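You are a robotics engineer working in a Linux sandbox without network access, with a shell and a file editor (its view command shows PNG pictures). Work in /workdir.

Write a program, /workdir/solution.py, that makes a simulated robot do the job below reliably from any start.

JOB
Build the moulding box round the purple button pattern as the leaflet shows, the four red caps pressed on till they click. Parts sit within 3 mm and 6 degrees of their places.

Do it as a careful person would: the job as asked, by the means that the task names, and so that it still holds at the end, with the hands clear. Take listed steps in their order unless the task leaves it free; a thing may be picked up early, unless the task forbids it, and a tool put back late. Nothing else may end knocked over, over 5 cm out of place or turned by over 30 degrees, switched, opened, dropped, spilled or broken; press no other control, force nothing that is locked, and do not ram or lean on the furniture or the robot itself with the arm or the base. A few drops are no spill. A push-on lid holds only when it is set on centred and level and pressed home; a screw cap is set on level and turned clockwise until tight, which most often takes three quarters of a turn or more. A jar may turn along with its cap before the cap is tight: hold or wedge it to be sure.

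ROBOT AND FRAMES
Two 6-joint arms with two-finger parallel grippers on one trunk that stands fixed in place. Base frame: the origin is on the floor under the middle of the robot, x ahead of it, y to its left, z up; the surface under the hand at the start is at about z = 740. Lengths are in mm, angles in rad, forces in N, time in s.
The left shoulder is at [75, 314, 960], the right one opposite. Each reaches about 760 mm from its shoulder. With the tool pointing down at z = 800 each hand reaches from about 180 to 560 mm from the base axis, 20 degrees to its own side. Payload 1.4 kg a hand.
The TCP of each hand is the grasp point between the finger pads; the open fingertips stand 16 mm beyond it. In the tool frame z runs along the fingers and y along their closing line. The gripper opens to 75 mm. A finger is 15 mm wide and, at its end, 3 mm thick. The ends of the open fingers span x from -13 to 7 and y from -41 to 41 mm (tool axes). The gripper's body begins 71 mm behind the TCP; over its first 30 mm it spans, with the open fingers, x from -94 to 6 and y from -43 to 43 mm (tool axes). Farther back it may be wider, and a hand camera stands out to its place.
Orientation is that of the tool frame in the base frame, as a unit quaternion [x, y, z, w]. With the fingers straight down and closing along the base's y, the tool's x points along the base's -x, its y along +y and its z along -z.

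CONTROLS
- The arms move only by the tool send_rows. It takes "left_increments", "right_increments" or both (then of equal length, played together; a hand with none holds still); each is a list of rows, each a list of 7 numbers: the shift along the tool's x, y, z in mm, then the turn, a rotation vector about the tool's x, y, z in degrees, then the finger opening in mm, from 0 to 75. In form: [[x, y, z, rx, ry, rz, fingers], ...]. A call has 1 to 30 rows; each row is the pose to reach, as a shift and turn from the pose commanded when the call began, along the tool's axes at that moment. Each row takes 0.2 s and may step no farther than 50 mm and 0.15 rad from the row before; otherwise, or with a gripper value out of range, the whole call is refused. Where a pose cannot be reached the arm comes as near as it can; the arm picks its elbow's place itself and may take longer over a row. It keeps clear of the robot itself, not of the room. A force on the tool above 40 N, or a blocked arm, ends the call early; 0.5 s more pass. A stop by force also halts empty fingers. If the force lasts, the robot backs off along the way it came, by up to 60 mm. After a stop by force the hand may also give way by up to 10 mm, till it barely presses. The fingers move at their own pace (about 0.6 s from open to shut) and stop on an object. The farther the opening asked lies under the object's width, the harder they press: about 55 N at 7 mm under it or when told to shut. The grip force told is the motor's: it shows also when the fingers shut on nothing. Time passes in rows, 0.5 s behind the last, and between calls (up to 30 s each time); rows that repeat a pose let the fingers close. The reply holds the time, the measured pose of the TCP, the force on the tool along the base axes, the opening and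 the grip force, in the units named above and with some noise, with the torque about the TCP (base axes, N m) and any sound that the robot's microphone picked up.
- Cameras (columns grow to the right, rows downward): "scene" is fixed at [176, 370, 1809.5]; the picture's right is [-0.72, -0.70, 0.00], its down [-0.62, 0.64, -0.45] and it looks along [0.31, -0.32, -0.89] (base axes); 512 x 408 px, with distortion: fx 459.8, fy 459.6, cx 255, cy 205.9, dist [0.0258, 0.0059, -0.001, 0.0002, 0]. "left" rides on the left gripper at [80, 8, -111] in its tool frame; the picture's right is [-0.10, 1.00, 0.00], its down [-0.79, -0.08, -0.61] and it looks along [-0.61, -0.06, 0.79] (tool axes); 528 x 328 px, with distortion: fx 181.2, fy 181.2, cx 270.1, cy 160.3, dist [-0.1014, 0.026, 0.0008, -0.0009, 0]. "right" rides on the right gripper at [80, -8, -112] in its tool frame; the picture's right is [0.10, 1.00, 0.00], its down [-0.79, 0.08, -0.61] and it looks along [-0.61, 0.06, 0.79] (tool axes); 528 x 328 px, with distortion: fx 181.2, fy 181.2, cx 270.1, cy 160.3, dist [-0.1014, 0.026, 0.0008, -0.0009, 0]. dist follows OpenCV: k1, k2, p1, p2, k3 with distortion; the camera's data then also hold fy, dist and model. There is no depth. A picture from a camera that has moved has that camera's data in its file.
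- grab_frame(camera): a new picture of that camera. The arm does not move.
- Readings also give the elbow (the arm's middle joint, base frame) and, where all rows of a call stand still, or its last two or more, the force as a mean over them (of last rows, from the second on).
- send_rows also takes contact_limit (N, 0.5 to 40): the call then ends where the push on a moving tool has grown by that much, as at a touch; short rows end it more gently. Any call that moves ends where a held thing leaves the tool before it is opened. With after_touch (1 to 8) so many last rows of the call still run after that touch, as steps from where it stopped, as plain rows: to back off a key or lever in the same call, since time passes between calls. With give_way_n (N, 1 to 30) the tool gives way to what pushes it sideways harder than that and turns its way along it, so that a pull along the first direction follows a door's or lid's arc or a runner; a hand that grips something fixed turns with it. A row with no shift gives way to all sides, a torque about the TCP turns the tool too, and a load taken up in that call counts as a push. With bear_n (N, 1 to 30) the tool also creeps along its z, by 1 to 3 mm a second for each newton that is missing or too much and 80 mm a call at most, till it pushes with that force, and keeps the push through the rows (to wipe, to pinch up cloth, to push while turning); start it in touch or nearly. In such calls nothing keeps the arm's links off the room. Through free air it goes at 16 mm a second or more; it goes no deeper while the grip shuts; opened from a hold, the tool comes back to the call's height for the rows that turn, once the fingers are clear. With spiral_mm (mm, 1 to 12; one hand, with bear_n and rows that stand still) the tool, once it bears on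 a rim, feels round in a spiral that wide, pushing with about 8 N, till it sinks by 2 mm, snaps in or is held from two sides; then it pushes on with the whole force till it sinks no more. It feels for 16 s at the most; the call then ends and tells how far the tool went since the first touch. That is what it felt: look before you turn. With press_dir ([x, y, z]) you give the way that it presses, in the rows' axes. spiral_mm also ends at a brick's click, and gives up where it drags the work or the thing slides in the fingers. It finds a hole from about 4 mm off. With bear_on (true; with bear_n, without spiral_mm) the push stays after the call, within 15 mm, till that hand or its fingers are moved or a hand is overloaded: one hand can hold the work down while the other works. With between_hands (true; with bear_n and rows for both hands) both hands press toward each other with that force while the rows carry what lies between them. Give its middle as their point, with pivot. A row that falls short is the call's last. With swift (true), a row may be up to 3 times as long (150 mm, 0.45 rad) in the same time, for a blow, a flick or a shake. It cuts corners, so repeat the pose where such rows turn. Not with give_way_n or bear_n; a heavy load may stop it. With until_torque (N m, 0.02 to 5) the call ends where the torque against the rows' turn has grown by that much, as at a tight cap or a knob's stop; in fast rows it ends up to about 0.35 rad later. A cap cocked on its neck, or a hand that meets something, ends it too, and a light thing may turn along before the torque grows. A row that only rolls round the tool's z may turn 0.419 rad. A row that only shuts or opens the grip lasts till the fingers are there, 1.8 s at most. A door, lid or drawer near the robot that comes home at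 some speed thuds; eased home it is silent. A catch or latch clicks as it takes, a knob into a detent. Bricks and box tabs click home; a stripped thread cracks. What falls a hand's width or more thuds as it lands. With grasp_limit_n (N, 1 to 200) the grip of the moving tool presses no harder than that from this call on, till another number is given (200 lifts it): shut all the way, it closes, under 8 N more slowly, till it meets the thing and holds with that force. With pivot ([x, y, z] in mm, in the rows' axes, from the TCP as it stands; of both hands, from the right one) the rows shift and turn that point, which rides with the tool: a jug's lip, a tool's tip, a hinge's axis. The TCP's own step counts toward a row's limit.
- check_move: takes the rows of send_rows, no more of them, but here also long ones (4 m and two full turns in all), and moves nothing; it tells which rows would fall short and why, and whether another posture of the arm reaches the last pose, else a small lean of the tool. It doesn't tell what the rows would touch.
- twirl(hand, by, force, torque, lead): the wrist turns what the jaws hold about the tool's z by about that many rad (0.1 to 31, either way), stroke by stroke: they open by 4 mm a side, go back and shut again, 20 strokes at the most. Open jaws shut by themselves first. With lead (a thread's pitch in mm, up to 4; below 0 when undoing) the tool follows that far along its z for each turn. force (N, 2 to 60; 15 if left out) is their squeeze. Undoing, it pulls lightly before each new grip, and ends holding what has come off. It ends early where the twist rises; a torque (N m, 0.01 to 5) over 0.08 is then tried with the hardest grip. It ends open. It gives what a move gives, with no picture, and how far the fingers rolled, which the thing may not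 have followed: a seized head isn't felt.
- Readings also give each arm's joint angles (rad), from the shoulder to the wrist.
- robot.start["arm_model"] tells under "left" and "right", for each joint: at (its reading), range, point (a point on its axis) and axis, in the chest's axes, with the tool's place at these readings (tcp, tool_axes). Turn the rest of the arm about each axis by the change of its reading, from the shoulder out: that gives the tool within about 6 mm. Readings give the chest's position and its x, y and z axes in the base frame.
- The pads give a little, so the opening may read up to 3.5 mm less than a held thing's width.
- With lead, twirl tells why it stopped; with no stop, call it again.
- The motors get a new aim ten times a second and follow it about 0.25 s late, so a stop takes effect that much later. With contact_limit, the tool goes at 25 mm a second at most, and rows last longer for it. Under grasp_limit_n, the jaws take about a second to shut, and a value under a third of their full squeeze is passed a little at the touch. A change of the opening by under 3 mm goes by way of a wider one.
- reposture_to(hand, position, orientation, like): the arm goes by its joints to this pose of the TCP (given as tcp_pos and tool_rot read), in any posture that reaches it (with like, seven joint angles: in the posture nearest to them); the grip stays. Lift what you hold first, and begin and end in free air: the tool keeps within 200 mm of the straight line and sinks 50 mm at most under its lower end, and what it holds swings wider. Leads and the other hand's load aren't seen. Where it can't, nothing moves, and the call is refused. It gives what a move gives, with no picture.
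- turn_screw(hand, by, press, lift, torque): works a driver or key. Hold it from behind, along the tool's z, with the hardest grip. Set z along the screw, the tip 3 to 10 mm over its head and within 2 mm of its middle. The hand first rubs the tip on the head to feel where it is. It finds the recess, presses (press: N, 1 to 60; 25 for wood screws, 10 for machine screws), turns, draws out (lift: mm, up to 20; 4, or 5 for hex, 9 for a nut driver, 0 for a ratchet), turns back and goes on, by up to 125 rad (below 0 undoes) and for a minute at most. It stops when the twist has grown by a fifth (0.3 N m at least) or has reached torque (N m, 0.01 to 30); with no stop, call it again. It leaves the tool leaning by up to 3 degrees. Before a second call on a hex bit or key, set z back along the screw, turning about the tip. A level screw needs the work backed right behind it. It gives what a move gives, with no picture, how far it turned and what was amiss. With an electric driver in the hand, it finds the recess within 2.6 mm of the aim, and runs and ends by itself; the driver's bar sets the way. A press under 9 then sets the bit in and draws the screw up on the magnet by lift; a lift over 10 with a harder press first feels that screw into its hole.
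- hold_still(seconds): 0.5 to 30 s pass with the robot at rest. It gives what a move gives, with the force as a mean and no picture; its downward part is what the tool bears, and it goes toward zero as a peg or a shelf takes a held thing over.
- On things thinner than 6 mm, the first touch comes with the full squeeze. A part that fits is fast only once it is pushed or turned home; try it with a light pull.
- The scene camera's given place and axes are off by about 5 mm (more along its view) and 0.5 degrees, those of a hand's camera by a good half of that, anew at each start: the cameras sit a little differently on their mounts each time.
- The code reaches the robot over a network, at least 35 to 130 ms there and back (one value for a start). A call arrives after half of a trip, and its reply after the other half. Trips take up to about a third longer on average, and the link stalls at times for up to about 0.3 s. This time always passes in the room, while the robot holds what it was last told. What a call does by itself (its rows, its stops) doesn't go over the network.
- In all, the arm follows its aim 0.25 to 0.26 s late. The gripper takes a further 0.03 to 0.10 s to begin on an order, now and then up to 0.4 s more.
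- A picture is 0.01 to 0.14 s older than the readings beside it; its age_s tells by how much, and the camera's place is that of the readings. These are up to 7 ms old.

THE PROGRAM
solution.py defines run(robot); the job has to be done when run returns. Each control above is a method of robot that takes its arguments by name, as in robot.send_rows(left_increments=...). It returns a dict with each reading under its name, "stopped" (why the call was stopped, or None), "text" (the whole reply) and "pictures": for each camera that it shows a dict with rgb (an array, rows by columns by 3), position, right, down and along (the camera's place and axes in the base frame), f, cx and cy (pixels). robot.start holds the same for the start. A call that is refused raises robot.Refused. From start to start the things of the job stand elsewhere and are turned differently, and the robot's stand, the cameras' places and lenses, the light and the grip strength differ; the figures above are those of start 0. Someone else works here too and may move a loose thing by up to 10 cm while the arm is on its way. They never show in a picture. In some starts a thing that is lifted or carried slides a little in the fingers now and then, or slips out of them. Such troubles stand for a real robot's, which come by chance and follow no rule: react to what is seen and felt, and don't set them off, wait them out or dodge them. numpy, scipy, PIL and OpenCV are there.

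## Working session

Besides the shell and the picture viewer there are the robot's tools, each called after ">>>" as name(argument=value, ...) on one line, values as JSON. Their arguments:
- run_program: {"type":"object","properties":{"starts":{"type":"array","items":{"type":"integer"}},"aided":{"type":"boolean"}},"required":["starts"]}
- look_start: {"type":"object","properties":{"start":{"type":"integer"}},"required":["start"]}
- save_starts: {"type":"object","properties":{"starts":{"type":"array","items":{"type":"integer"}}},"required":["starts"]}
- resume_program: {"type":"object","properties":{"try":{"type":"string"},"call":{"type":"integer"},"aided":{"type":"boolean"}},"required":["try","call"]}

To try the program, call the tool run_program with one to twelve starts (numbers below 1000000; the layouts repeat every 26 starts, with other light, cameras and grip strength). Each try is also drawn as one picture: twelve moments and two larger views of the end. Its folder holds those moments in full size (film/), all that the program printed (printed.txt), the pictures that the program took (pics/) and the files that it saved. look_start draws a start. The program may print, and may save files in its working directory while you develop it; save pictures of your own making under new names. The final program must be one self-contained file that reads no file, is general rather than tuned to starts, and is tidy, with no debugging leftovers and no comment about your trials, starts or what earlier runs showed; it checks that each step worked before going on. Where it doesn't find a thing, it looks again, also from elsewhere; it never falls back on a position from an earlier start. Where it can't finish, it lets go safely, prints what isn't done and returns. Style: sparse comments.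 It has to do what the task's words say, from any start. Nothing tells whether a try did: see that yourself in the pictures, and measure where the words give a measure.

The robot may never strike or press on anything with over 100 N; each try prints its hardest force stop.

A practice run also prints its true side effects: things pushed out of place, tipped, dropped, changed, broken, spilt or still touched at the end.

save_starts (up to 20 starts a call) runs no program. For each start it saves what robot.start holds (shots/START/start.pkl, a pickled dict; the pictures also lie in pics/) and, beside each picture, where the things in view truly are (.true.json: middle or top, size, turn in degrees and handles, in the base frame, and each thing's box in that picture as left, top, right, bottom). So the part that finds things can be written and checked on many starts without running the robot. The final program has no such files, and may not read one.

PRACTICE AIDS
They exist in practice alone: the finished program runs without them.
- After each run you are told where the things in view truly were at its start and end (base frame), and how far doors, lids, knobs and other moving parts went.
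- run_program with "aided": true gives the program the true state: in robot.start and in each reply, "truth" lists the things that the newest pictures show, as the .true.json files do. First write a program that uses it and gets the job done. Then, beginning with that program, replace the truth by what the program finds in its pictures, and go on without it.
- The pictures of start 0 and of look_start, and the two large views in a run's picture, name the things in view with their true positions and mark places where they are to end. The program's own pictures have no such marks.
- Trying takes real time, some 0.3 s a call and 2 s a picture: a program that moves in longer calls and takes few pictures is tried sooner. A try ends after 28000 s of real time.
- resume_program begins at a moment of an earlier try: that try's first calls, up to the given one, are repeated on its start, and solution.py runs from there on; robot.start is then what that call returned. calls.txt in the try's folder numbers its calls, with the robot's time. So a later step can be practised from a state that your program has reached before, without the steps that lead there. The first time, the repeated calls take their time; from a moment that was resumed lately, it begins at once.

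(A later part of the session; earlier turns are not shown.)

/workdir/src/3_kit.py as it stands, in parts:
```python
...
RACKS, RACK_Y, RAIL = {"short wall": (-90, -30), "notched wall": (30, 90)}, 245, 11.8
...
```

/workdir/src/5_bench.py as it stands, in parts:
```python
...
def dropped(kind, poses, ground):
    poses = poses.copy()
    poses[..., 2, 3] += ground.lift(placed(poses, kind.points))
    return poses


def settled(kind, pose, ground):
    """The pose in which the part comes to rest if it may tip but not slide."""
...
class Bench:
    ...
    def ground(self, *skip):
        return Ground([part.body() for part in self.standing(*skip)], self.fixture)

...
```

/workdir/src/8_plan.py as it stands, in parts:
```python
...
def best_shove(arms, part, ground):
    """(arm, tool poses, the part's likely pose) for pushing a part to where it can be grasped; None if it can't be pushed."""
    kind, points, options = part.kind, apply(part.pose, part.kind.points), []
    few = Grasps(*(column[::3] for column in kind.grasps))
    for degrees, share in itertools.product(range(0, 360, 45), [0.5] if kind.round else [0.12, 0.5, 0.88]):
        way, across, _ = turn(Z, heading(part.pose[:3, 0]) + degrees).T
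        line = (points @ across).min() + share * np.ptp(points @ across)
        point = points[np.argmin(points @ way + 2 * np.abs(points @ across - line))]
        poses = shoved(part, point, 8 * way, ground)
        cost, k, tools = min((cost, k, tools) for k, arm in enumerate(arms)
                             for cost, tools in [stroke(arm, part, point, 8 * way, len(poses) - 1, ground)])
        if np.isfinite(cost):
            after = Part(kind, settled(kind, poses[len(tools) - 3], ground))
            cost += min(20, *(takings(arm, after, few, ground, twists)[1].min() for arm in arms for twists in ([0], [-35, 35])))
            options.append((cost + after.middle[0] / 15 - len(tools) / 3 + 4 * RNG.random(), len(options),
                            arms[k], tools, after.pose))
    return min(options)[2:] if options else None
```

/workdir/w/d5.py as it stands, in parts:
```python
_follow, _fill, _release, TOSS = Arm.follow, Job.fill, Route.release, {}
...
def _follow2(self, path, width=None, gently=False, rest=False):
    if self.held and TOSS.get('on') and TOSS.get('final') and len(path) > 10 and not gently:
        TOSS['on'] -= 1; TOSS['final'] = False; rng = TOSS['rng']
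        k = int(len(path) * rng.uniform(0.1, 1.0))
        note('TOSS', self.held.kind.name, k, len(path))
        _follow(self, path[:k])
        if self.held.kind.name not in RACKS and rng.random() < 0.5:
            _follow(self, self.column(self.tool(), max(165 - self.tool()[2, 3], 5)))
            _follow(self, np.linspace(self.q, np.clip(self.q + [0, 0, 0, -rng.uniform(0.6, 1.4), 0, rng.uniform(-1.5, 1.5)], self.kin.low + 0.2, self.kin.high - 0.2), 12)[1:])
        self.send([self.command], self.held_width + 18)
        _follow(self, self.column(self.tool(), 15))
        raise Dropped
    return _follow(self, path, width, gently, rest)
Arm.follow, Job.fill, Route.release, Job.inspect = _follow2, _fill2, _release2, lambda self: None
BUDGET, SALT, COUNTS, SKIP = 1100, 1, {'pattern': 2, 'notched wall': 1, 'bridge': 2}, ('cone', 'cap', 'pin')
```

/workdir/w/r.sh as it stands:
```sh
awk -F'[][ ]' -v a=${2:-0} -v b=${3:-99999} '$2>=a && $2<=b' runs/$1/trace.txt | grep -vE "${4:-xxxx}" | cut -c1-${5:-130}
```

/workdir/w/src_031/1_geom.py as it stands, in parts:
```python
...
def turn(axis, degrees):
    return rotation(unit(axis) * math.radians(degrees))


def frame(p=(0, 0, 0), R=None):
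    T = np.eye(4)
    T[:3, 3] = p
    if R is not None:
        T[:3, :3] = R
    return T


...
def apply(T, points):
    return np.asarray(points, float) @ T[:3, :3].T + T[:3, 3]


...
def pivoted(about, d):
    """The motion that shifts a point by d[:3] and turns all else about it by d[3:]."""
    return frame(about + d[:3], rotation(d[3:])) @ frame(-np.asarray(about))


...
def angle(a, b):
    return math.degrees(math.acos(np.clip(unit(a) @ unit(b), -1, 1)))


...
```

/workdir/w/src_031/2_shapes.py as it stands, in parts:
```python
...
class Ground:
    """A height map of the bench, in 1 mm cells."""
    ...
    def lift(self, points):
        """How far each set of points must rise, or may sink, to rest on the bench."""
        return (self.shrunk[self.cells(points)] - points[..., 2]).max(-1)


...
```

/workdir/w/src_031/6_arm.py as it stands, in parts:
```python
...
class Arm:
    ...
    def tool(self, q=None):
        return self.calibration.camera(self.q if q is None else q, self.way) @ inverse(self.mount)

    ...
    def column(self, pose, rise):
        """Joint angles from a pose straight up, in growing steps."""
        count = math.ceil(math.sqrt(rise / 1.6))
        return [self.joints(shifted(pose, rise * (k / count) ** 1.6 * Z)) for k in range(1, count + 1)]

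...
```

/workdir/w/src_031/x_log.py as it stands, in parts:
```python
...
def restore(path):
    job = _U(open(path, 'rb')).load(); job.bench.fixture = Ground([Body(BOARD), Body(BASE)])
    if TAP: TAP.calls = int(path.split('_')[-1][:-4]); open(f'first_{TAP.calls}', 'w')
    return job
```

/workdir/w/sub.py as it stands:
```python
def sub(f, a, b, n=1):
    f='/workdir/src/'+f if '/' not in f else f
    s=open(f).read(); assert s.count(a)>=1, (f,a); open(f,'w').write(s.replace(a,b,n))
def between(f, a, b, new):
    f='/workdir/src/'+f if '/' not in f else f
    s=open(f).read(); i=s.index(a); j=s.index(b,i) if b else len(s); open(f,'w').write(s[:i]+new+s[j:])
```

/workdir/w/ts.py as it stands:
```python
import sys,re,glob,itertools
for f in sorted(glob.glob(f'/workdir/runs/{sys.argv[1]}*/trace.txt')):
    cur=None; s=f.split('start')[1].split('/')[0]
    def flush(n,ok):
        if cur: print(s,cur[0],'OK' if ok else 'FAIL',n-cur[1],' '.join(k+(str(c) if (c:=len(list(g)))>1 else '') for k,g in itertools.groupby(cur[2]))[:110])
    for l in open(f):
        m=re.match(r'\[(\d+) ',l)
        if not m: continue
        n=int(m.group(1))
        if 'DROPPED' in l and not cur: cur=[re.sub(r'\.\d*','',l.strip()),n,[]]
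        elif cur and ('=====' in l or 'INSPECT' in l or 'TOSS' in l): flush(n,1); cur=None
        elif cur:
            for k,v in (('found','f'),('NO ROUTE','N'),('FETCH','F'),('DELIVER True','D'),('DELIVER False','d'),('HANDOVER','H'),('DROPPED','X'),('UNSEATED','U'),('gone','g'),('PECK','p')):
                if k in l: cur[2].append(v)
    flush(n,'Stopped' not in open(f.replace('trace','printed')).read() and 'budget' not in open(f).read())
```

```bash
cd /workdir; python3 - <<'E'
exec(open('w/sub.py').read())
between('8_plan.py','''    rests = [(np.eye(4), {"pin"''','''    for (x, half), y, yaw in''','''    rests = [(np.eye(4), {"pin": 4, "short wall": 6, "notched wall": 6}.get(kind.name, 0), 0)]
    if kind.round:
        lying = angle(settled(kind, frame(R=turn(Y, -90)) @ frame(-kind.middle), flat)[:3, 2], Z)
        tilts = [(-lying, 2, 1)] + [(-14, 1.5, 0), (14, 1.5, 0)] * (kind.name != "pin")
        tilts += [(-lying - 12, 6, 1)] * (kind.name == "cap" and not stands)
        rests += [(dropped(kind, frame(R=turn(Y, tilt)), flat), cost, ends_as) for tilt, cost, ends_as in tilts]
    elif kind.name in RACKS or not stands:
        for axis, tilt in itertools.product([X] if kind.name in RACKS else [X, Y], (-90, 90)):
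            rests.append((dropped(kind, frame(R=turn(axis, tilt)) @ frame(-kind.middle), flat), 9, len(rests)))
    options = []
    for i in chosen[:20]:
        first = len(options)
        for (pose, cost, ends_as), k in itertools.product(rests, range(24)):
            alike = first + 24 * ends_as + (np.arange(24) if kind.round and ends_as == 0 else np.full(24, k))
            options.append((frame(spots[i], turn(Z, 15 * k)) @ pose, cost + 6 * crowding[i], alike))
''')
between('8_plan.py','''    kind, poses = part.kind, [settled(''','''def stroke''','''    kind, poses = part.kind, [part.pose]
    limit = max(ground.lift(apply(part.pose, kind.points)), 0) + 3
    for at in point + np.arange(12)[:, None] * step:
        lever = np.cross(Z, at - apply(poses[-1], kind.middle))
        spin = lever @ step / (lever @ lever + 0.3 * kind.radius ** 2)
        moved = [pivoted(at, np.r_[step, turned * Z]) @ poses[-1] for turned in (spin, 0)]
        moved = [pose for pose in moved if ground.lift(apply(pose, kind.points)) < limit]
        if not moved or angle(moved[0][:3, 0], part.pose[:3, 0]) > 45:
            break
        if (np.abs(apply(moved[0], kind.middle)) > np.maximum(np.abs(part.middle), (170, 340, 999))).any():
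            break
        poses.append(moved[0])
    return poses


''')
E
export OMP_NUM_THREADS=1 OPENBLAS_NUM_THREADS=1; L=0 python3 w/p5.py 030_start11; cat > w/p7.py <<'E'
exec(open('/workdir/w/dev.py').read())
_s=stroke
def stroke(arm,part,point,step,count,ground):
    o=_s(arm,part,point,step,count,ground); e=_s(arm,part,point,step,count,Ground([]))
    if count>0: print(arm.side,point,step/8,count,o[0],len(o[1]),'| empty',e[0],len(e[1]),len(e[1]) and angle(e[1][0][:3,2],-Z))
    return o
for f in sorted(glob.glob('/workdir/w/cases/*%s*.pkl'%sys.argv[1])):
    job=restore(f); name=job.case; b=job.bench
    for a in job.arms: a.barred=[]
    for p in b.parts:
        p.fell=True; p.leniency=0
        if p.kind.name==name and p.seat is None: best_shove(job.arms,p,b.ground(p)); break
E
python3 w/p7.py 030_start4
```

```text
030_start11 cap grasps 510 takings 90 1.2 onward 532 total 18.1 right w 28.0 [0. 0. 3.] lean 42 1.9 s
left [125.9  -43.18   5.59] [-0.  1.  0.] 9 inf 0 | empty 5.576130836985101 12 59.99999999999999
right [125.9  -43.18   5.59] [-0.  1.  0.] 9 inf 0 | empty 2.3921490152260003 12 59.99999999999999
left [108.37 -43.53   1.04] [-0.  1.  0.] 9 inf 0 | empty inf 0 0
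right [108.37 -43.53   1.04] [-0.  1.  0.] 9 inf 0 | empty 3.7234659792944464 12 50.0
left [ 90.87 -43.57   1.66] [-0.  1.  0.] 9 inf 0 | empty 7.042718051232518 12 50.0
right [ 90.87 -43.57   1.66] [-0.  1.  0.] 9 inf 0 | empty 2.825775357109099 12 50.0
left [90.84 81.22  8.86] [ 0. -1.  0.] 4 inf 0 | empty 1.0931186984799983 7 50.0
right [90.84 81.22  8.86] [ 0. -1.  0.] 4 inf 0 | empty 1.8399670562229753 7 59.99999999999999
left [108.34  81.27   8.24] [ 0. -1.  0.] 4 inf 0 | empty 1.134213952959827 7 50.0
right [108.34  81.27   8.24] [ 0. -1.  0.] 4 inf 0 | empty 2.671788649988627 7 59.99999999999999
left [125.69  81.31   7.62] [ 0. -1.  0.] 4 inf 0 | empty 1.4616958641777618 7 50.0
right [125.69  81.31   7.62] [ 0. -1.  0.] 4 inf 0 | empty inf 0 0
```

```bash
cd /workdir; python3 - <<'E'
exec(open('w/sub.py').read())
sub('8_plan.py','[0.5] if kind.round else [0.12, 0.5, 0.88]','[0.5] if kind.round else np.linspace(0.1, 0.9, 5)')
sub('/workdir/w/d5.py',"""            _follow(self, self.column(self.tool(), max(165 - self.tool()[2, 3], 5)))
            _follow(self, np.linspace(self.q, np.clip(self.q + [0, 0, 0, -rng.uniform(0.6, 1.4), 0, rng.uniform(-1.5, 1.5)], self.kin.low + 0.2, self.kin.high - 0.2), 12)[1:])""","""            _follow(self, self.column(self.tool(), max(145 - self.tool()[2, 3], 5)))
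            _follow(self, np.linspace(self.q, np.clip(self.q + [0, 0, 0, 0, 0, rng.uniform(-1.5, 1.5)], self.kin.low + 0.2, self.kin.high - 0.2), 12)[1:])""")
sub('/workdir/w/d5.py',"1100, 1, {'pattern': 2, 'notched wall': 1, 'bridge': 2}, ('cone', 'cap', 'pin')","1000, 1, {'notched wall': 2, 'short wall': 0}, ('pattern', 'cone', 'cap', 'pin', 'bridge', 'short wall')")
E
export OMP_NUM_THREADS=1 OPENBLAS_NUM_THREADS=1; L=1.5 python3 w/p5.py 030_start4;  sh w/build.sh w/d5.py
```

```text
030_start4 notched wall grasps 1576 takings 0 inf onward 1308 total inf left w 6.0 [-24.   0.  29.] lean 97 7.3 s
   no shove
030_start4 notched wall grasps 1576 takings 5 8.1 onward 1308 total 30.7 left w 46.5 [39.25  7.15 45.83] lean 28 0.9 s
2594 solution.py
```

>>> run_program(starts=[0,3,4,8,11,12,1,20], aided=true)

```text
start 0: the program ran to its end; ended at 594 s after 364 calls; force stops 0; side effects: none; picture: runs/033_start0/film.png
truly, at the start (base frame, mm): purple button pattern middle [369.0, 282.0, 758.0], turned 179.0 degrees; green locating cone middle [517.0, 275.0, 759.0], turned -149.0 degrees; notched mould wall middle [545.0, 275.0, 773.0], turned -90.0 degrees; short mould wall middle [425.0, 275.0, 773.0], turned -90.0 degrees; green locating cone middle [322.0, 135.0, 759.0], turned -106.0 degrees; notched mould wall middle [605.0, 275.0, 773.0], turned -90.0 degrees; short mould wall middle [485.0, 275.0, 773.0], turned -90.0 degrees; grey sprue bridge middle [370.0, -242.0, 759.0], turned -23.0 degrees; yellow sprue pin middle [521.0, -179.0, 784.0], turned -17.0 degrees; red post cap middle [569.0, -320.0, 756.0], turned -137.0 degrees; red post cap middle [323.0, 30.0, 756.0], turned -59.0 degrees; red post cap middle [605.0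, -122.0, 756.0], turned -31.0 degrees; red post cap middle [351.0, -27.0, 756.0], turned -139.0 degrees; slotted mould base middle [515.0, 30.0, 786.0], turned -90.0 degrees; mould work board middle [580.0, 30.0, 757.0], turned -90.0 degrees
truly, at the end (base frame, mm): purple button pattern middle [369.0, 282.0, 758.0], turned 179.0 degrees; green locating cone middle [517.0, 275.0, 759.0], turned -149.0 degrees; notched mould wall middle [567.0, 30.0, 793.0], turned 90.0 degrees; short mould wall middle [425.0, 275.0, 773.0], turned -90.0 degrees; green locating cone middle [322.0, 135.0, 759.0], turned -106.0 degrees; notched mould wall middle [463.0, 30.0, 793.0], turned 90.0 degrees; short mould wall middle [485.0, 275.0, 773.0], turned -90.0 degrees; grey sprue bridge middle [370.0, -242.0, 759.0], turned -23.0 degrees; yellow sprue pin middle [521.0, -179.0, 784.0], turned -17.0 degrees; red post cap middle [569.0, -320.0, 756.0], turned -137.0 degrees; red post cap middle [323.0, 30.0, 756.0], turned -59.0 degrees; red post cap middle [605.0, -122.0, 756.0], turned -31.0 degrees; red post cap middle [342.0, -27.0, 756.0], turned -142.0 degrees
Not done: pattern, cone, cone, short wall, short wall, cap, cap, cap, cap, bridge, pin
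cpu 85 calls 364

start 3: the program ran to its end; ended at 826 s after 579 calls; force stops 0; side effects: none; picture: runs/033_start3/film.png
truly, at the start (base frame, mm): purple button pattern middle [328.0, -49.0, 758.0], turned -3.0 degrees; green locating cone middle [381.0, 55.0, 759.0], turned 152.0 degrees; notched mould wall middle [545.0, 175.0, 773.0], turned -90.0 degrees; short mould wall middle [425.0, 175.0, 773.0], turned -90.0 degrees; green locating cone middle [606.0, -194.0, 759.0], turned 150.0 degrees; notched mould wall middle [605.0, 175.0, 773.0], turned -90.0 degrees; short mould wall middle [485.0, 175.0, 773.0], turned -90.0 degrees; grey sprue bridge middle [383.0, -427.0, 759.0], turned -114.0 degrees; yellow sprue pin middle [556.0, -327.0, 784.0], turned 97.0 degrees; red post cap middle [472.0, -216.0, 756.0], turned 95.0 degrees; red post cap middle [387.0, -206.0, 756.0], turned -86.0 degrees; red post cap middle [486.0, -285.0, 756.0], turned 104.0 degrees; red post cap middle [621.0, -320.0, 756.0], turned 98.0 degrees; slotted mould base middle [515.0, -70.0, 786.0], turned -90.0 degrees; mould work board middle [580.0, -70.0, 757.0], turned -90.0 degrees
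truly, at the end (base frame, mm): purple button pattern middle [328.0, -49.0, 758.0], turned -3.0 degrees; green locating cone middle [381.0, 55.0, 759.0], turned 152.0 degrees; notched mould wall middle [463.0, -69.0, 793.0], turned 90.0 degrees; short mould wall middle [425.0, 175.0, 773.0], turned -90.0 degrees; green locating cone middle [606.0, -194.0, 759.0], turned 150.0 degrees; notched mould wall middle [567.0, -69.0, 793.0], turned -90.0 degrees; short mould wall middle [485.0, 175.0, 773.0], turned -90.0 degrees; grey sprue bridge middle [383.0, -427.0, 759.0], turned -114.0 degrees; yellow sprue pin middle [556.0, -327.0, 784.0], turned 97.0 degrees; red post cap middle [472.0, -216.0, 756.0], turned 95.0 degrees; red post cap middle [387.0, -206.0, 756.0], turned -86.0 degrees; red post cap middle [486.0, -285.0, 756.0], turned 104.0 degrees; red post cap middle [621.0, -320.0, 756.0], turned 98.0 degrees
Not done: pattern, cone, cone, short wall, short wall, cap, cap, cap, cap, bridge, pin
cpu 65 calls 579

start 4: the program ran to its end; ended at 970 s after 606 calls; force stops 0; side effects: none; picture: runs/033_start4/film.png
truly, at the start (base frame, mm): purple button pattern middle [415.0, -20.0, 758.0], turned -90.0 degrees; green locating cone middle [691.0, 267.0, 759.0], turned -113.0 degrees; notched mould wall middle [595.0, 225.0, 773.0], turned -90.0 degrees; short mould wall middle [475.0, 225.0, 773.0], turned -90.0 degrees; green locating cone middle [423.0, -285.0, 759.0], turned -65.0 degrees; notched mould wall middle [655.0, 225.0, 773.0], turned -90.0 degrees; short mould wall middle [535.0, 225.0, 773.0], turned -90.0 degrees; grey sprue bridge middle [570.0, -308.0, 759.0], turned 111.0 degrees; yellow sprue pin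 middle [349.0, -53.0, 775.0], turned 152.0 degrees; red post cap middle [706.0, -289.0, 756.0], turned 170.0 degrees; red post cap middle [677.0, -369.0, 756.0], turned -56.0 degrees; red post cap middle [404.0, -198.0, 756.0], turned 138.0 degrees; red post cap middle [427.0, -143.0, 756.0], turned 140.0 degrees; slotted mould base middle [565.0, -20.0, 786.0], turned -90.0 degrees; mould work board middle [630.0, -20.0, 757.0], turned -90.0 degrees
truly, at the end (base frame, mm): purple button pattern middle [415.0, -20.0, 758.0], turned -90.0 degrees; green locating cone middle [691.0, 267.0, 759.0], turned -113.0 degrees; notched mould wall middle [513.0, -20.0, 793.0], turned -90.0 degrees; short mould wall middle [475.0, 225.0, 773.0], turned -90.0 degrees; green locating cone middle [423.0, -285.0, 759.0], turned -65.0 degrees; notched mould wall middle [617.0, -20.0, 793.0], turned -90.0 degrees; short mould wall middle [533.0, 232.0, 773.0], turned -90.0 degrees; grey sprue bridge middle [570.0, -308.0, 759.0], turned 111.0 degrees; yellow sprue pin middle [349.0, -53.0, 775.0], turned 152.0 degrees; red post cap middle [706.0, -289.0, 756.0], turned 170.0 degrees; red post cap middle [677.0, -369.0, 756.0], turned -56.0 degrees; red post cap middle [404.0, -198.0, 756.0], turned 138.0 degrees; red post cap middle [427.0, -143.0, 756.0], turned 140.0 degrees
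Not done: pattern, cone, cone, short wall, short wall, cap, cap, cap, cap, bridge, pin
cpu 94 calls 606

start 8: the program ran to its end; ended at 475 s after 331 calls; force stops 0; side effects: none; picture: runs/033_start8/film.png
truly, at the start (base frame, mm): purple button pattern middle [413.0, 187.0, 758.0], turned -105.0 degrees; green locating cone middle [406.0, 280.0, 759.0], turned -119.0 degrees; notched mould wall middle [595.0, 375.0, 773.0], turned -90.0 degrees; short mould wall middle [475.0, 375.0, 773.0], turned -90.0 degrees; green locating cone middle [520.0, -231.0, 759.0], turned -63.0 degrees; notched mould wall middle [655.0, 375.0, 773.0], turned -90.0 degrees; short mould wall middle [535.0, 375.0, 773.0], turned -90.0 degrees; grey sprue bridge middle [611.0, -205.0, 756.0], turned 165.0 degrees; yellow sprue pin middle [483.0, -153.0, 784.0], turned 63.0 degrees; red post cap middle [440.0, -34.0, 756.0], turned -153.0 degrees; red post cap middle [452.0, -100.0, 756.0], turned 94.0 degrees; red post cap middle [526.0, -102.0, 756.0], turned 149.0 degrees; red post cap middle [649.0, -16.0, 756.0], turned -99.0 degrees; slotted mould base middle [565.0, 130.0, 786.0], turned -90.0 degrees; mould work board middle [630.0, 130.0, 757.0], turned -90.0 degrees
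truly, at the end (base frame, mm): purple button pattern middle [413.0, 187.0, 758.0], turned -105.0 degrees; green locating cone middle [406.0, 280.0, 759.0], turned -119.0 degrees; notched mould wall middle [617.0, 131.0, 793.0], turned -90.0 degrees; short mould wall middle [475.0, 375.0, 773.0], turned -90.0 degrees; green locating cone middle [520.0, -231.0, 759.0], turned -63.0 degrees; notched mould wall middle [513.0, 131.0, 793.0], turned -90.0 degrees; short mould wall middle [535.0, 375.0, 773.0], turned -90.0 degrees; grey sprue bridge middle [611.0, -205.0, 756.0], turned 165.0 degrees; yellow sprue pin middle [483.0, -153.0, 784.0], turned 63.0 degrees; red post cap middle [440.0, -34.0, 756.0], turned -153.0 degrees; red post cap middle [452.0, -100.0, 756.0], turned 94.0 degrees; red post cap middle [526.0, -102.0, 756.0], turned 149.0 degrees; red post cap middle [649.0, -16.0, 756.0], turned -99.0 degrees
Not done: pattern, cone, cone, short wall, short wall, cap, cap, cap, cap, bridge, pin
cpu 74 calls 331

start 11: the program ran to its end; ended at 1349 s after 595 calls; force stops 2, the hardest at 40 N; side effects: none; picture: runs/033_start11/film.png
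truly, at the start (base frame, mm): purple button pattern middle [315.0, -20.0, 758.0], turned -90.0 degrees; green locating cone middle [253.0, -147.0, 750.0], turned -173.0 degrees; notched mould wall middle [495.0, 225.0, 773.0], turned -90.0 degrees; short mould wall middle [375.0, 225.0, 773.0], turned -90.0 degrees; green locating cone middle [456.0, -215.0, 759.0], turned -134.0 degrees; notched mould wall middle [555.0, 225.0, 773.0], turned -90.0 degrees; short mould wall middle [435.0, 225.0, 773.0], turned -90.0 degrees; grey sprue bridge middle [498.0, -339.0, 757.0], turned 6.0 degrees; yellow sprue pin middle [344.0, -384.0, 784.0], turned -14.0 degrees; red post cap middle [563.0, -188.0, 756.0], turned -64.0 degrees; red post cap middle [390.0, -369.0, 756.0], turned -171.0 degrees; red post cap middle [298.0, -158.0, 756.0], turned -75.0 degrees; red post cap middle [569.0, -329.0, 756.0], turned 80.0 degrees; slotted mould base middle [465.0, -20.0, 786.0], turned -90.0 degrees; mould work board middle [530.0, -20.0, 757.0], turned -90.0 degrees; mould leaflet middle [694.0, -20.0, 882.0], turned -90.0 degrees
truly, at the end (base frame, mm): purple button pattern middle [315.0, -20.0, 758.0], turned -90.0 degrees; green locating cone middle [253.0, -147.0, 750.0], turned -173.0 degrees; notched mould wall middle [586.0, -34.0, 752.0], turned -94.0 degrees; short mould wall middle [375.0, 225.0, 773.0], turned -90.0 degrees; green locating cone middle [456.0, -215.0, 759.0], turned -134.0 degrees; notched mould wall middle [589.0, -37.0, 758.0], turned -92.0 degrees; short mould wall middle [435.0, 225.0, 773.0], turned -90.0 degrees; grey sprue bridge middle [498.0, -339.0, 757.0], turned 6.0 degrees; yellow sprue pin middle [344.0, -384.0, 784.0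], turned -14.0 degrees; red post cap middle [563.0, -188.0, 756.0], turned -64.0 degrees; red post cap middle [390.0, -369.0, 756.0], turned -171.0 degrees; red post cap middle [298.0, -158.0, 756.0], turned -75.0 degrees; red post cap middle [659.0, -349.0, 756.0], turned 79.0 degrees; mould work board middle [530.0, -20.0, 757.0], turned -90.0 degrees; slotted mould base middle [464.0, -20.0, 786.0], turned -90.0 degrees; mould leaflet middle [719.0, -16.0, 882.0], turned -90.0 degrees
Stopped: the notched wall would not go into its place
Not done: pattern, cone, cone, notched wall, notched wall, short wall, short wall, cap, cap, cap, cap, bridge, pin
cpu 258 calls 595

start 12: the program ran to its end; ended at 931 s after 440 calls; force stops 0; side effects: none; picture: runs/033_start12/film.png
truly, at the start (base frame, mm): purple button pattern middle [407.0, 87.0, 758.0], turned 61.0 degrees; green locating cone middle [453.0, -59.0, 759.0], turned -56.0 degrees; notched mould wall middle [595.0, 325.0, 773.0], turned -90.0 degrees; short mould wall middle [475.0, 325.0, 773.0], turned -90.0 degrees; green locating cone middle [480.0, -187.0, 759.0], turned -169.0 degrees; notched mould wall middle [655.0, 325.0, 773.0], turned -90.0 degrees; short mould wall middle [535.0, 325.0, 773.0], turned -90.0 degrees; grey sprue bridge middle [696.0, -244.0, 757.0], turned 7.0 degrees; yellow sprue pin middle [374.0, -144.0, 757.0], turned -75.0 degrees; red post cap middle [376.0, -59.0, 756.0], turned -70.0 degrees; red post cap middle [582.0, -324.0, 747.0], turned -51.0 degrees; red post cap middle [663.0, -74.0, 756.0], turned -104.0 degrees; red post cap middle [556.0, -226.0, 756.0], turned 72.0 degrees
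truly, at the end (base frame, mm): purple button pattern middle [407.0, 87.0, 758.0], turned 61.0 degrees; green locating cone middle [453.0, -59.0, 759.0], turned -56.0 degrees; notched mould wall middle [590.0, 324.0, 785.0], turned -90.0 degrees; short mould wall middle [475.0, 325.0, 773.0], turned -90.0 degrees; green locating cone middle [480.0, -187.0, 759.0], turned -169.0 degrees; notched mould wall middle [674.0, 85.0, 752.0], turned -90.0 degrees; short mould wall middle [535.0, 325.0, 773.0], turned -90.0 degrees; grey sprue bridge middle [696.0, -244.0, 757.0], turned 7.0 degrees; yellow sprue pin middle [374.0, -144.0, 757.0], turned -75.0 degrees; red post cap middle [376.0, -59.0, 756.0], turned -70.0 degrees; red post cap middle [582.0, -324.0, 747.0], turned -51.0 degrees; red post cap middle [663.0, -74.0, 756.0], turned -104.0 degrees; red post cap middle [556.0, -226.0, 756.0], turned 72.0 degrees
Stopped: the notched wall would not go into its place
Not done: pattern, cone, cone, notched wall, notched wall, short wall, short wall, cap, cap, cap, cap, bridge, pin
cpu 234 calls 440

start 1: the program ran to its end; ended at 630 s after 407 calls; force stops 0; side effects: none; picture: runs/033_start1/film.png
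truly, at the start (base frame, mm): purple button pattern middle [439.0, 219.0, 758.0], turned -3.0 degrees; green locating cone middle [487.0, -52.0, 759.0], turned -178.0 degrees; notched mould wall middle [645.0, 325.0, 773.0], turned -90.0 degrees; short mould wall middle [525.0, 325.0, 773.0], turned -90.0 degrees; green locating cone middle [460.0, -266.0, 759.0], turned 65.0 degrees; notched mould wall middle [705.0, 325.0, 773.0], turned -90.0 degrees; short mould wall middle [585.0, 325.0, 773.0], turned -90.0 degrees; grey sprue bridge middle [660.0, -293.0, 756.0], turned -115.0 degrees; yellow sprue pin middle [473.0, 115.0, 784.0], turned -47.0 degrees; red post cap middle [423.0, -137.0, 756.0], turned -174.0 degrees; red post cap middle [554.0, -78.0, 756.0], turned 75.0 degrees; red post cap middle [614.0, -186.0, 756.0], turned -90.0 degrees; red post cap middle [511.0, -279.0, 756.0], turned 93.0 degrees; slotted mould base middle [615.0, 80.0, 786.0], turned -90.0 degrees
truly, at the end (base frame, mm): purple button pattern middle [439.0, 219.0, 758.0], turned -3.0 degrees; green locating cone middle [487.0, -52.0, 759.0], turned -178.0 degrees; notched mould wall middle [563.0, 81.0, 793.0], turned -90.0 degrees; short mould wall middle [525.0, 325.0, 773.0], turned -90.0 degrees; green locating cone middle [460.0, -266.0, 759.0], turned 65.0 degrees; notched mould wall middle [667.0, 80.0, 793.0], turned -90.0 degrees; short mould wall middle [585.0, 325.0, 773.0], turned -90.0 degrees; grey sprue bridge middle [660.0, -294.0, 756.0], turned -115.0 degrees; yellow sprue pin middle [473.0, 115.0, 784.0], turned -47.0 degrees; red post cap middle [423.0, -137.0, 756.0], turned -174.0 degrees; red post cap middle [554.0, -78.0, 756.0], turned 75.0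 degrees; red post cap middle [614.0, -186.0, 756.0], turned -90.0 degrees; red post cap middle [511.0, -279.0, 756.0], turned 93.0 degrees
Not done: pattern, cone, cone, short wall, short wall, cap, cap, cap, cap, bridge, pin
cpu 77 calls 407

start 20: the program ran to its end; ended at 554 s after 341 calls; force stops 0; side effects: none; picture: runs/033_start20/film.png
truly, at the start (base frame, mm): purple button pattern middle [346.0, 66.0, 758.0], turned -63.0 degrees; green locating cone middle [361.0, 295.0, 759.0], turned 103.0 degrees; notched mould wall middle [545.0, 225.0, 773.0], turned -90.0 degrees; short mould wall middle [425.0, 225.0, 773.0], turned -90.0 degrees; green locating cone middle [618.0, -252.0, 759.0], turned 124.0 degrees; notched mould wall middle [605.0, 225.0, 773.0], turned -90.0 degrees; short mould wall middle [485.0, 225.0, 773.0], turned -90.0 degrees; grey sprue bridge middle [633.0, -331.0, 759.0], turned 117.0 degrees; yellow sprue pin middle [466.0, -387.0, 784.0], turned 1.0 degrees; red post cap middle [591.0, -184.0, 756.0], turned 129.0 degrees; red post cap middle [305.0, -158.0, 752.0], turned -56.0 degrees; red post cap middle [306.0, -240.0, 752.0], turned 59.0 degrees; red post cap middle [434.0, -153.0, 756.0], turned 10.0 degrees
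truly, at the end (base frame, mm): purple button pattern middle [345.0, 66.0, 758.0], turned -63.0 degrees; green locating cone middle [361.0, 295.0, 759.0], turned 103.0 degrees; notched mould wall middle [464.0, -20.0, 793.0], turned -90.0 degrees; short mould wall middle [425.0, 225.0, 773.0], turned -90.0 degrees; green locating cone middle [618.0, -252.0, 759.0], turned 124.0 degrees; notched mould wall middle [567.0, -20.0, 793.0], turned -90.0 degrees; short mould wall middle [485.0, 225.0, 773.0], turned -90.0 degrees; grey sprue bridge middle [633.0, -331.0, 759.0], turned 117.0 degrees; yellow sprue pin middle [466.0, -387.0, 784.0], turned 1.0 degrees; red post cap middle [591.0, -184.0, 756.0], turned 129.0 degrees; red post cap middle [305.0, -158.0, 752.0], turned -56.0 degrees; red post cap middle [306.0, -240.0, 752.0], turned 60.0 degrees; red post cap middle [434.0, -153.0, 756.0], turned 10.0 degrees
Not done: pattern, cone, cone, short wall, short wall, cap, cap, cap, cap, bridge, pin
cpu 74 calls 341
```

```bash
cd /workdir; sed -i "s/('found','f'),/('found','f'),('SHOVE','S'),/" w/ts.py; python3 w/ts.py 033; sh w/r.sh 033_start11 0 9999 "look|kick|settle|ALIGN|gauge|identify|locate|STUDY|wide|colour|FEEL|PECK" 150 | tail -62 | head -48
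```

```text
0 [48 80s] DROPPED notched wall [ 29 284  79] OK 22 f F D
0 [73 122s] DROPPED notched wall [ 56 141  168] OK 23 f F D
0 [99 160s] DROPPED notched wall [ 88  217 166] OK 44 f F D p
0 [188 312s] DROPPED notched wall [-50 -25 144 ] OK 94 f F H d p F D
0 [285 467s] DROPPED notched wall [-50  -0 129] OK 76 f F g H D p
1 [52 82s] DROPPED notched wall [ 27   284 140] OK 22 f F D
1 [78 125s] DROPPED notched wall [ 74 106 159] OK 113 f F d p F D p
1 [271 423s] DROPPED notched wall [-53 -42 152] OK 68 f F d p F D
1 [342 521s] DROPPED notched wall [ 28 281 117] OK 63 f F2 D p
11 [52 89s] DROPPED notched wall [ 63  27  151 ] OK 39 f2 F g F D
11 [94 172s] DROPPED notched wall [ 48  -10 135] FAIL 500 f N2 S f N S f N S f N S f N S f N S f F f F9 g f F9
12 [51 82s] DROPPED notched wall [ 25 283 101] OK 24 f F D
12 [78 130s] DROPPED notched wall [ 57  68 163] FAIL 360 f F g f2 N3 S f N S f N S f N39
20 [51 82s] DROPPED notched wall [ 35 266 163] OK 58 f F X f F D
20 [112 174s] DROPPED notched wall [ 95 278  118] OK 41 f F D p
20 [196 296s] DROPPED notched wall [-105  -14  168] OK 38 f F2 D
20 [237 376s] DROPPED notched wall [-133   57  156] OK 101 f F3 d F D p
3 [51 86s] DROPPED notched wall [ 23 284 132 ] OK 24 f F D
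3 [78 134s] DROPPED notched wall [ 31 259 164] OK 51 f F D p
3 [145 223s] DROPPED notched wall [ 24 220 152] OK 49 f F H D
3 [197 312s] DROPPED notched wall [-53  -0 143] OK 379 f F2 d p2 d p d2 p d p2 d F2 D p
4 [54 90s] DROPPED notched wall [ 48  46 163] OK 210 f F H d H d2 F H d p F D
4 [267 427s] DROPPED notched wall [ 25 284 134] OK 49 f F D p
4 [362 583s] DROPPED notched wall [-51  24 133] OK 122 f F H d p F D
4 [487 778s] DROPPED notched wall [-50  38 161  ] OK 116 f F d F H D p
8 [51 78s] DROPPED notched wall [ 26 283  99] OK 23 f F D
8 [77 119s] DROPPED notched wall [ 51  35 152] OK 123 f F5 d p F D p
8 [217 329s] DROPPED notched wall [ 82 204 127] OK 22 f F D
8 [242 365s] DROPPED notched wall [-53 -36  150] OK 87 f F d p F D p
[35 58s] ===== cone
[35 58s] ===== cone
[35 58s] ===== notched wall
[35 58s] FETCH notched wall left 0.50 [ 30.39 245.07  23.27] lean 36.06 opening 24.00 rise 34.12
[46 81s] shut 0.75 5.30 6.00
[49 83s] DELIVER True [52.  0. 20.] tilt 0.00 lean 35.64 depth 48.00
[49 83s] TOSS notched wall 13 19
[52 89s] DROPPED notched wall [ 63.22  27.3  151.2 ]
[56 96s] found notched wall [70.78  4.49 43.01] 0.00
[62 103s] found notched wall [ 76.96 -33.12  22.59] 93.36
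[62 103s] FETCH notched wall right 1.20 [ 76.96 -33.12  22.59] lean 26.68 opening 53.50 rise 31.45
[70 133s] gone notched wall [ 76.96 -33.12  22.59]
[71 133s] FETCH notched wall left 0.50 [ 90.53 245.22  22.81] lean 36.16 opening 24.00 rise 34.15
[88 163s] shut 0.39 5.30 6.00
[91 165s] DELIVER True [52.  0. 20.] tilt 0.00 lean 36.91 depth 48.00
[91 165s] TOSS notched wall 16 19
[94 172s] DROPPED notched wall [ 48.7  -10.69 135.66]
[102 190s] found notched wall [89.13 -2.41 23.01] 0.00
[207 377s] NO ROUTE [115.16  16.73   3.77]
[219 404s] NO ROUTE [106.19  14.44  16.44]
[219 404s] SHOVE left [106.19  14.44  16.44] -> [ 98.72 -32.09  15.05] [112.36  95.68  19.72] [109.98  31.72  19.72] lean 30.00
[236 444s] found notched wall [103.66 -15.39  13.58] 60.53
[243 453s] NO ROUTE [107.25 -14.17  16.58]
[243 453s] SHOVE right [107.25 -14.17  16.58] -> [94.89 76.97 15.98] [118.65 -94.75  23.1 ] [117.99  17.25  23.1 ] lean 30.00
[262 499s] found notched wall [110.73  23.78  12.9 ] 74.37
[269 510s] NO ROUTE [115.75  14.09   9.08]
[269 510s] SHOVE left [115.75  14.09   9.08] -> [108.86 -62.52  19.15] [111.15  96.47  21.54] [121.3    1.01  21.54] lean 30.00
[285 552s] found notched wall [ 83.   -47.84  34.99] 28.53
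[292 561s] NO ROUTE [119.26 -17.46   7.72]
[292 561s] SHOVE right [119.26 -17.46   7.72] -> [118.38   6.05  13.38] [114.68 -99.42  17.84] [119.1  -59.67  17.84] lean 30.00
[308 603s] found notched wall [99.53 35.65 36.25] 71.18
[315 610s] NO ROUTE [119.36   5.48   6.06]
[315 610s] SHOVE right [119.36   5.48   6.06] -> [114.45  11.8   12.67] [110.88 -67.94  17.84] [ 96.16 -48.98  17.84] lean 20.00
[348 692s] found notched wall [104.11  -1.72  21.96] 76.41
[357 706s] NO ROUTE [122.68  12.69   6.61]
[357 706s] SHOVE left [122.68  12.69   6.61] -> [123.5  -18.59  16.17] [114.41  95.    21.83] [108.23  47.4   21.83] lean 30.00
[378 758s] found notched wall [103.17 -19.97  23.01] 0.00
[385 766s] FETCH notched wall right 0.50 [103.17 -19.97  23.01] lean 24.00 opening 20.00 rise 33.70
[389 777s] found notched wall [117.25 -25.88  23.01] 0.00
[396 797s] FETCH notched wall right 0.20 [103.17 -19.97  23.01] lean 36.24 opening 13.00 rise 34.67
[406 819s] FETCH notched wall right 1.20 [117.25 -25.88  23.01] lean 24.04 opening 64.50 rise 20.49
[416 844s] FETCH notched wall left 1.55 [103.17 -19.97  23.01] lean 36.00 opening 64.50 rise 20
[433 891s] FETCH notched wall right 1.55 [103.17 -19.97  23.01] lean 36.00 opening 64.50 rise 20
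[442 915s] FETCH notched wall right 0.50 [103.17 -19.97  23.01] lean 12.80 opening 13.00 rise 33.63
[453 948s] FETCH notched wall right 0.80 [103.17 -19.97  23.01] lean 42.00 opening 13.00 rise 34.00
[463 976s] FETCH notched wall right 0.20 [103.17 -19.97  23.01] lean 36.24 opening 13.00 rise 34.67
[473 1002s] FETCH notched wall right 0.80 [103.17 -19.97  23.01] lean 18.54 opening 13.00 rise 34.07
[484 1031s] FETCH notched wall right 1.20 [117.25 -25.88  23.01] lean 24.04 opening 64.50 rise 20.49
```

```bash
cd /workdir; sh w/r.sh 033_start3 197 330 "look|kick|settle|identify|locate|wide|colour|ALIGN" 140 | head -70
```

```text
[197 312s] DROPPED notched wall [-53.49  -0.82 143.02]
[201 318s] found notched wall [-44.34  15.3   43.01] 0.00
[201 318s] STUDY notched wall [-45.21   9.29  42.99]
[207 327s] FETCH notched wall left 0.00 [-58.81   6.56  68.4 ] lean 21.27 opening 24.00 rise 68.10
[217 354s] shut inf 24.30 6.00
[220 358s] STUDY notched wall [-63.44   6.88  67.81]
[230 382s] FETCH notched wall left 0.60 [-58.89   6.45  68.51] lean 26.98 opening 24.00 rise 57.43
[243 409s] shut 0.50 5.20 6.00
[244 409s] gauge 0.77 0.87 146 [ 0.03 -0.3  -0.08 -0.11 -0.18  0.08]
[246 411s] gauge 0.86 0.84 147 [ 0.01 -0.27 -0.18 -0.14 -0.09  0.05]
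[246 411s] DELIVER False [ 30. 245.   0.] tilt 0.00 lean 54.11 depth 11.80
[249 418s] gauge 0.75 0.85 145 [-0.07 -0.15  1.19  0.39  0.34  0.  ]
[251 420s] gauge 0.74 0.90 144 [-0.05 -0.28  1.22  0.4   0.22  0.1 ]
[256 425s] gauge 0.74 0.90 145 [-0.05 -0.37  1.24  0.39  0.2   0.08]
[265 433s] gauge 0.73 0.90 145 [-0.07 -0.46  1.26  0.38  0.31 -0.01]
[274 442s] gauge 0.73 0.88 146 [-0.06 -0.48  1.28  0.39  0.33 -0.02]
[283 452s] PECK 0 0 0 read [-1.23 -0.21 -3.24]
[286 455s] gauge 0.84 0.92 146 [ 0.03 -0.51  1.26  0.49  0.07  0.26]
[286 455s] FEEL [-0.31 -4.11 -5.09 -0.41  0.2   0.29] read [-0.49 -3.47 -4.66]
[289 459s] gauge 0.74 0.86 145 [-0.05 -0.41  1.25  0.39  0.24  0.07]
[298 468s] gauge 0.74 0.89 144 [-0.07 -0.4   1.25  0.38  0.29 -0.05]
[307 477s] gauge 0.72 0.91 144 [-0.06 -0.27  1.26  0.41  0.31 -0.15]
[316 487s] gauge 0.72 0.86 145 [-0.06 -0.36  1.25  0.38  0.42 -0.27]
[320 493s] PECK 0 0.80 0 read [-1.54 -6.35 -3.43]
[323 497s] gauge 0.82 0.91 138 [-0.12  0.06  1.12  0.35  0.39 -0.13]
[323 497s] FEEL [-0.72 -9.2  -7.28 -2.29  0.99  0.3 ] read [-0.83 -8.69 -6.66]
[326 500s] gauge 0.73 0.92 143 [-0.04 -0.31  1.21  0.39  0.24  0.01]
```

```bash
cd /workdir; ls; ls w src; wc -l src/*; ls runs | tail -20
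```

```text
__pycache__
pics
runs
shots
solution.py
src
start0
w
src:
1_geom.py
2_shapes.py
3_kit.py
4_vision.py
5_bench.py
6_arm.py
7_cell.py
8_plan.py
9_job.py
x_log.py

w:
a.png
a0.png
a1.py
a13.png
a2.py
a3.py
b.png
ba.py
build.sh
c1.py
cases
d1.py
d2.py
d3.py
d4.py
d5.py
dev.py
dims.py
dims2.py
e1.py
e10.py
e11.py
e12.py
e13.py
e14.py
e15.py
e16.py
e17.py
e18.py
e2.py
e3.py
e4.py
e5.py
e6.py
e7.py
e8.py
e9.py
ed.py
ed1.py
ed2.py
ends.py
f1.py
f2.py
f3.py
f4.py
final.sh
fit0.py
fric.py
g1.py
g2.py
g3.py
g4.py
j1.py
keys.pkl
kicks.npy
l1.py
l2.py
lag.pkl
layouts.pkl
located.pkl
m0.png
m1.png
m1.py
m2.png
mk.py
models0.py
mont.py
o1
o1.py
o1.txt
o2
o2.txt
old
p1.py
p2.py
p3.py
p4.py
p5.py
p6.py
p7.py
p_a.txt
p_b.txt
par.pkl
pk.py
plot.py
q1.py
r.sh
reach.py
s.sh
sl.py
solution_031.py
src_014
src_017
src_019
src_021
src_023
src_029
src_031
src_e1
stats.pkl
sub.py
t.py
t1.py
t2.py
t3.py
t4.py
t5.py
t6.py
t7.py
ts.py
v.py
v2.py
v3.py
v4.py
v5.py
   199 src/1_geom.py
   173 src/2_shapes.py
   184 src/3_kit.py
   373 src/4_vision.py
   322 src/5_bench.py
   330 src/6_arm.py
   166 src/7_cell.py
   344 src/8_plan.py
   419 src/9_job.py
    54 src/x_log.py
  2564 total
031_start141
031_start145
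031_start148
031_start150
032_start0
032_start11
032_start12
032_start15
032_start20
032_start3
032_start4
032_start8
033_start0
033_start1
033_start11
033_start12
033_start20
033_start3
033_start4
033_start8
```

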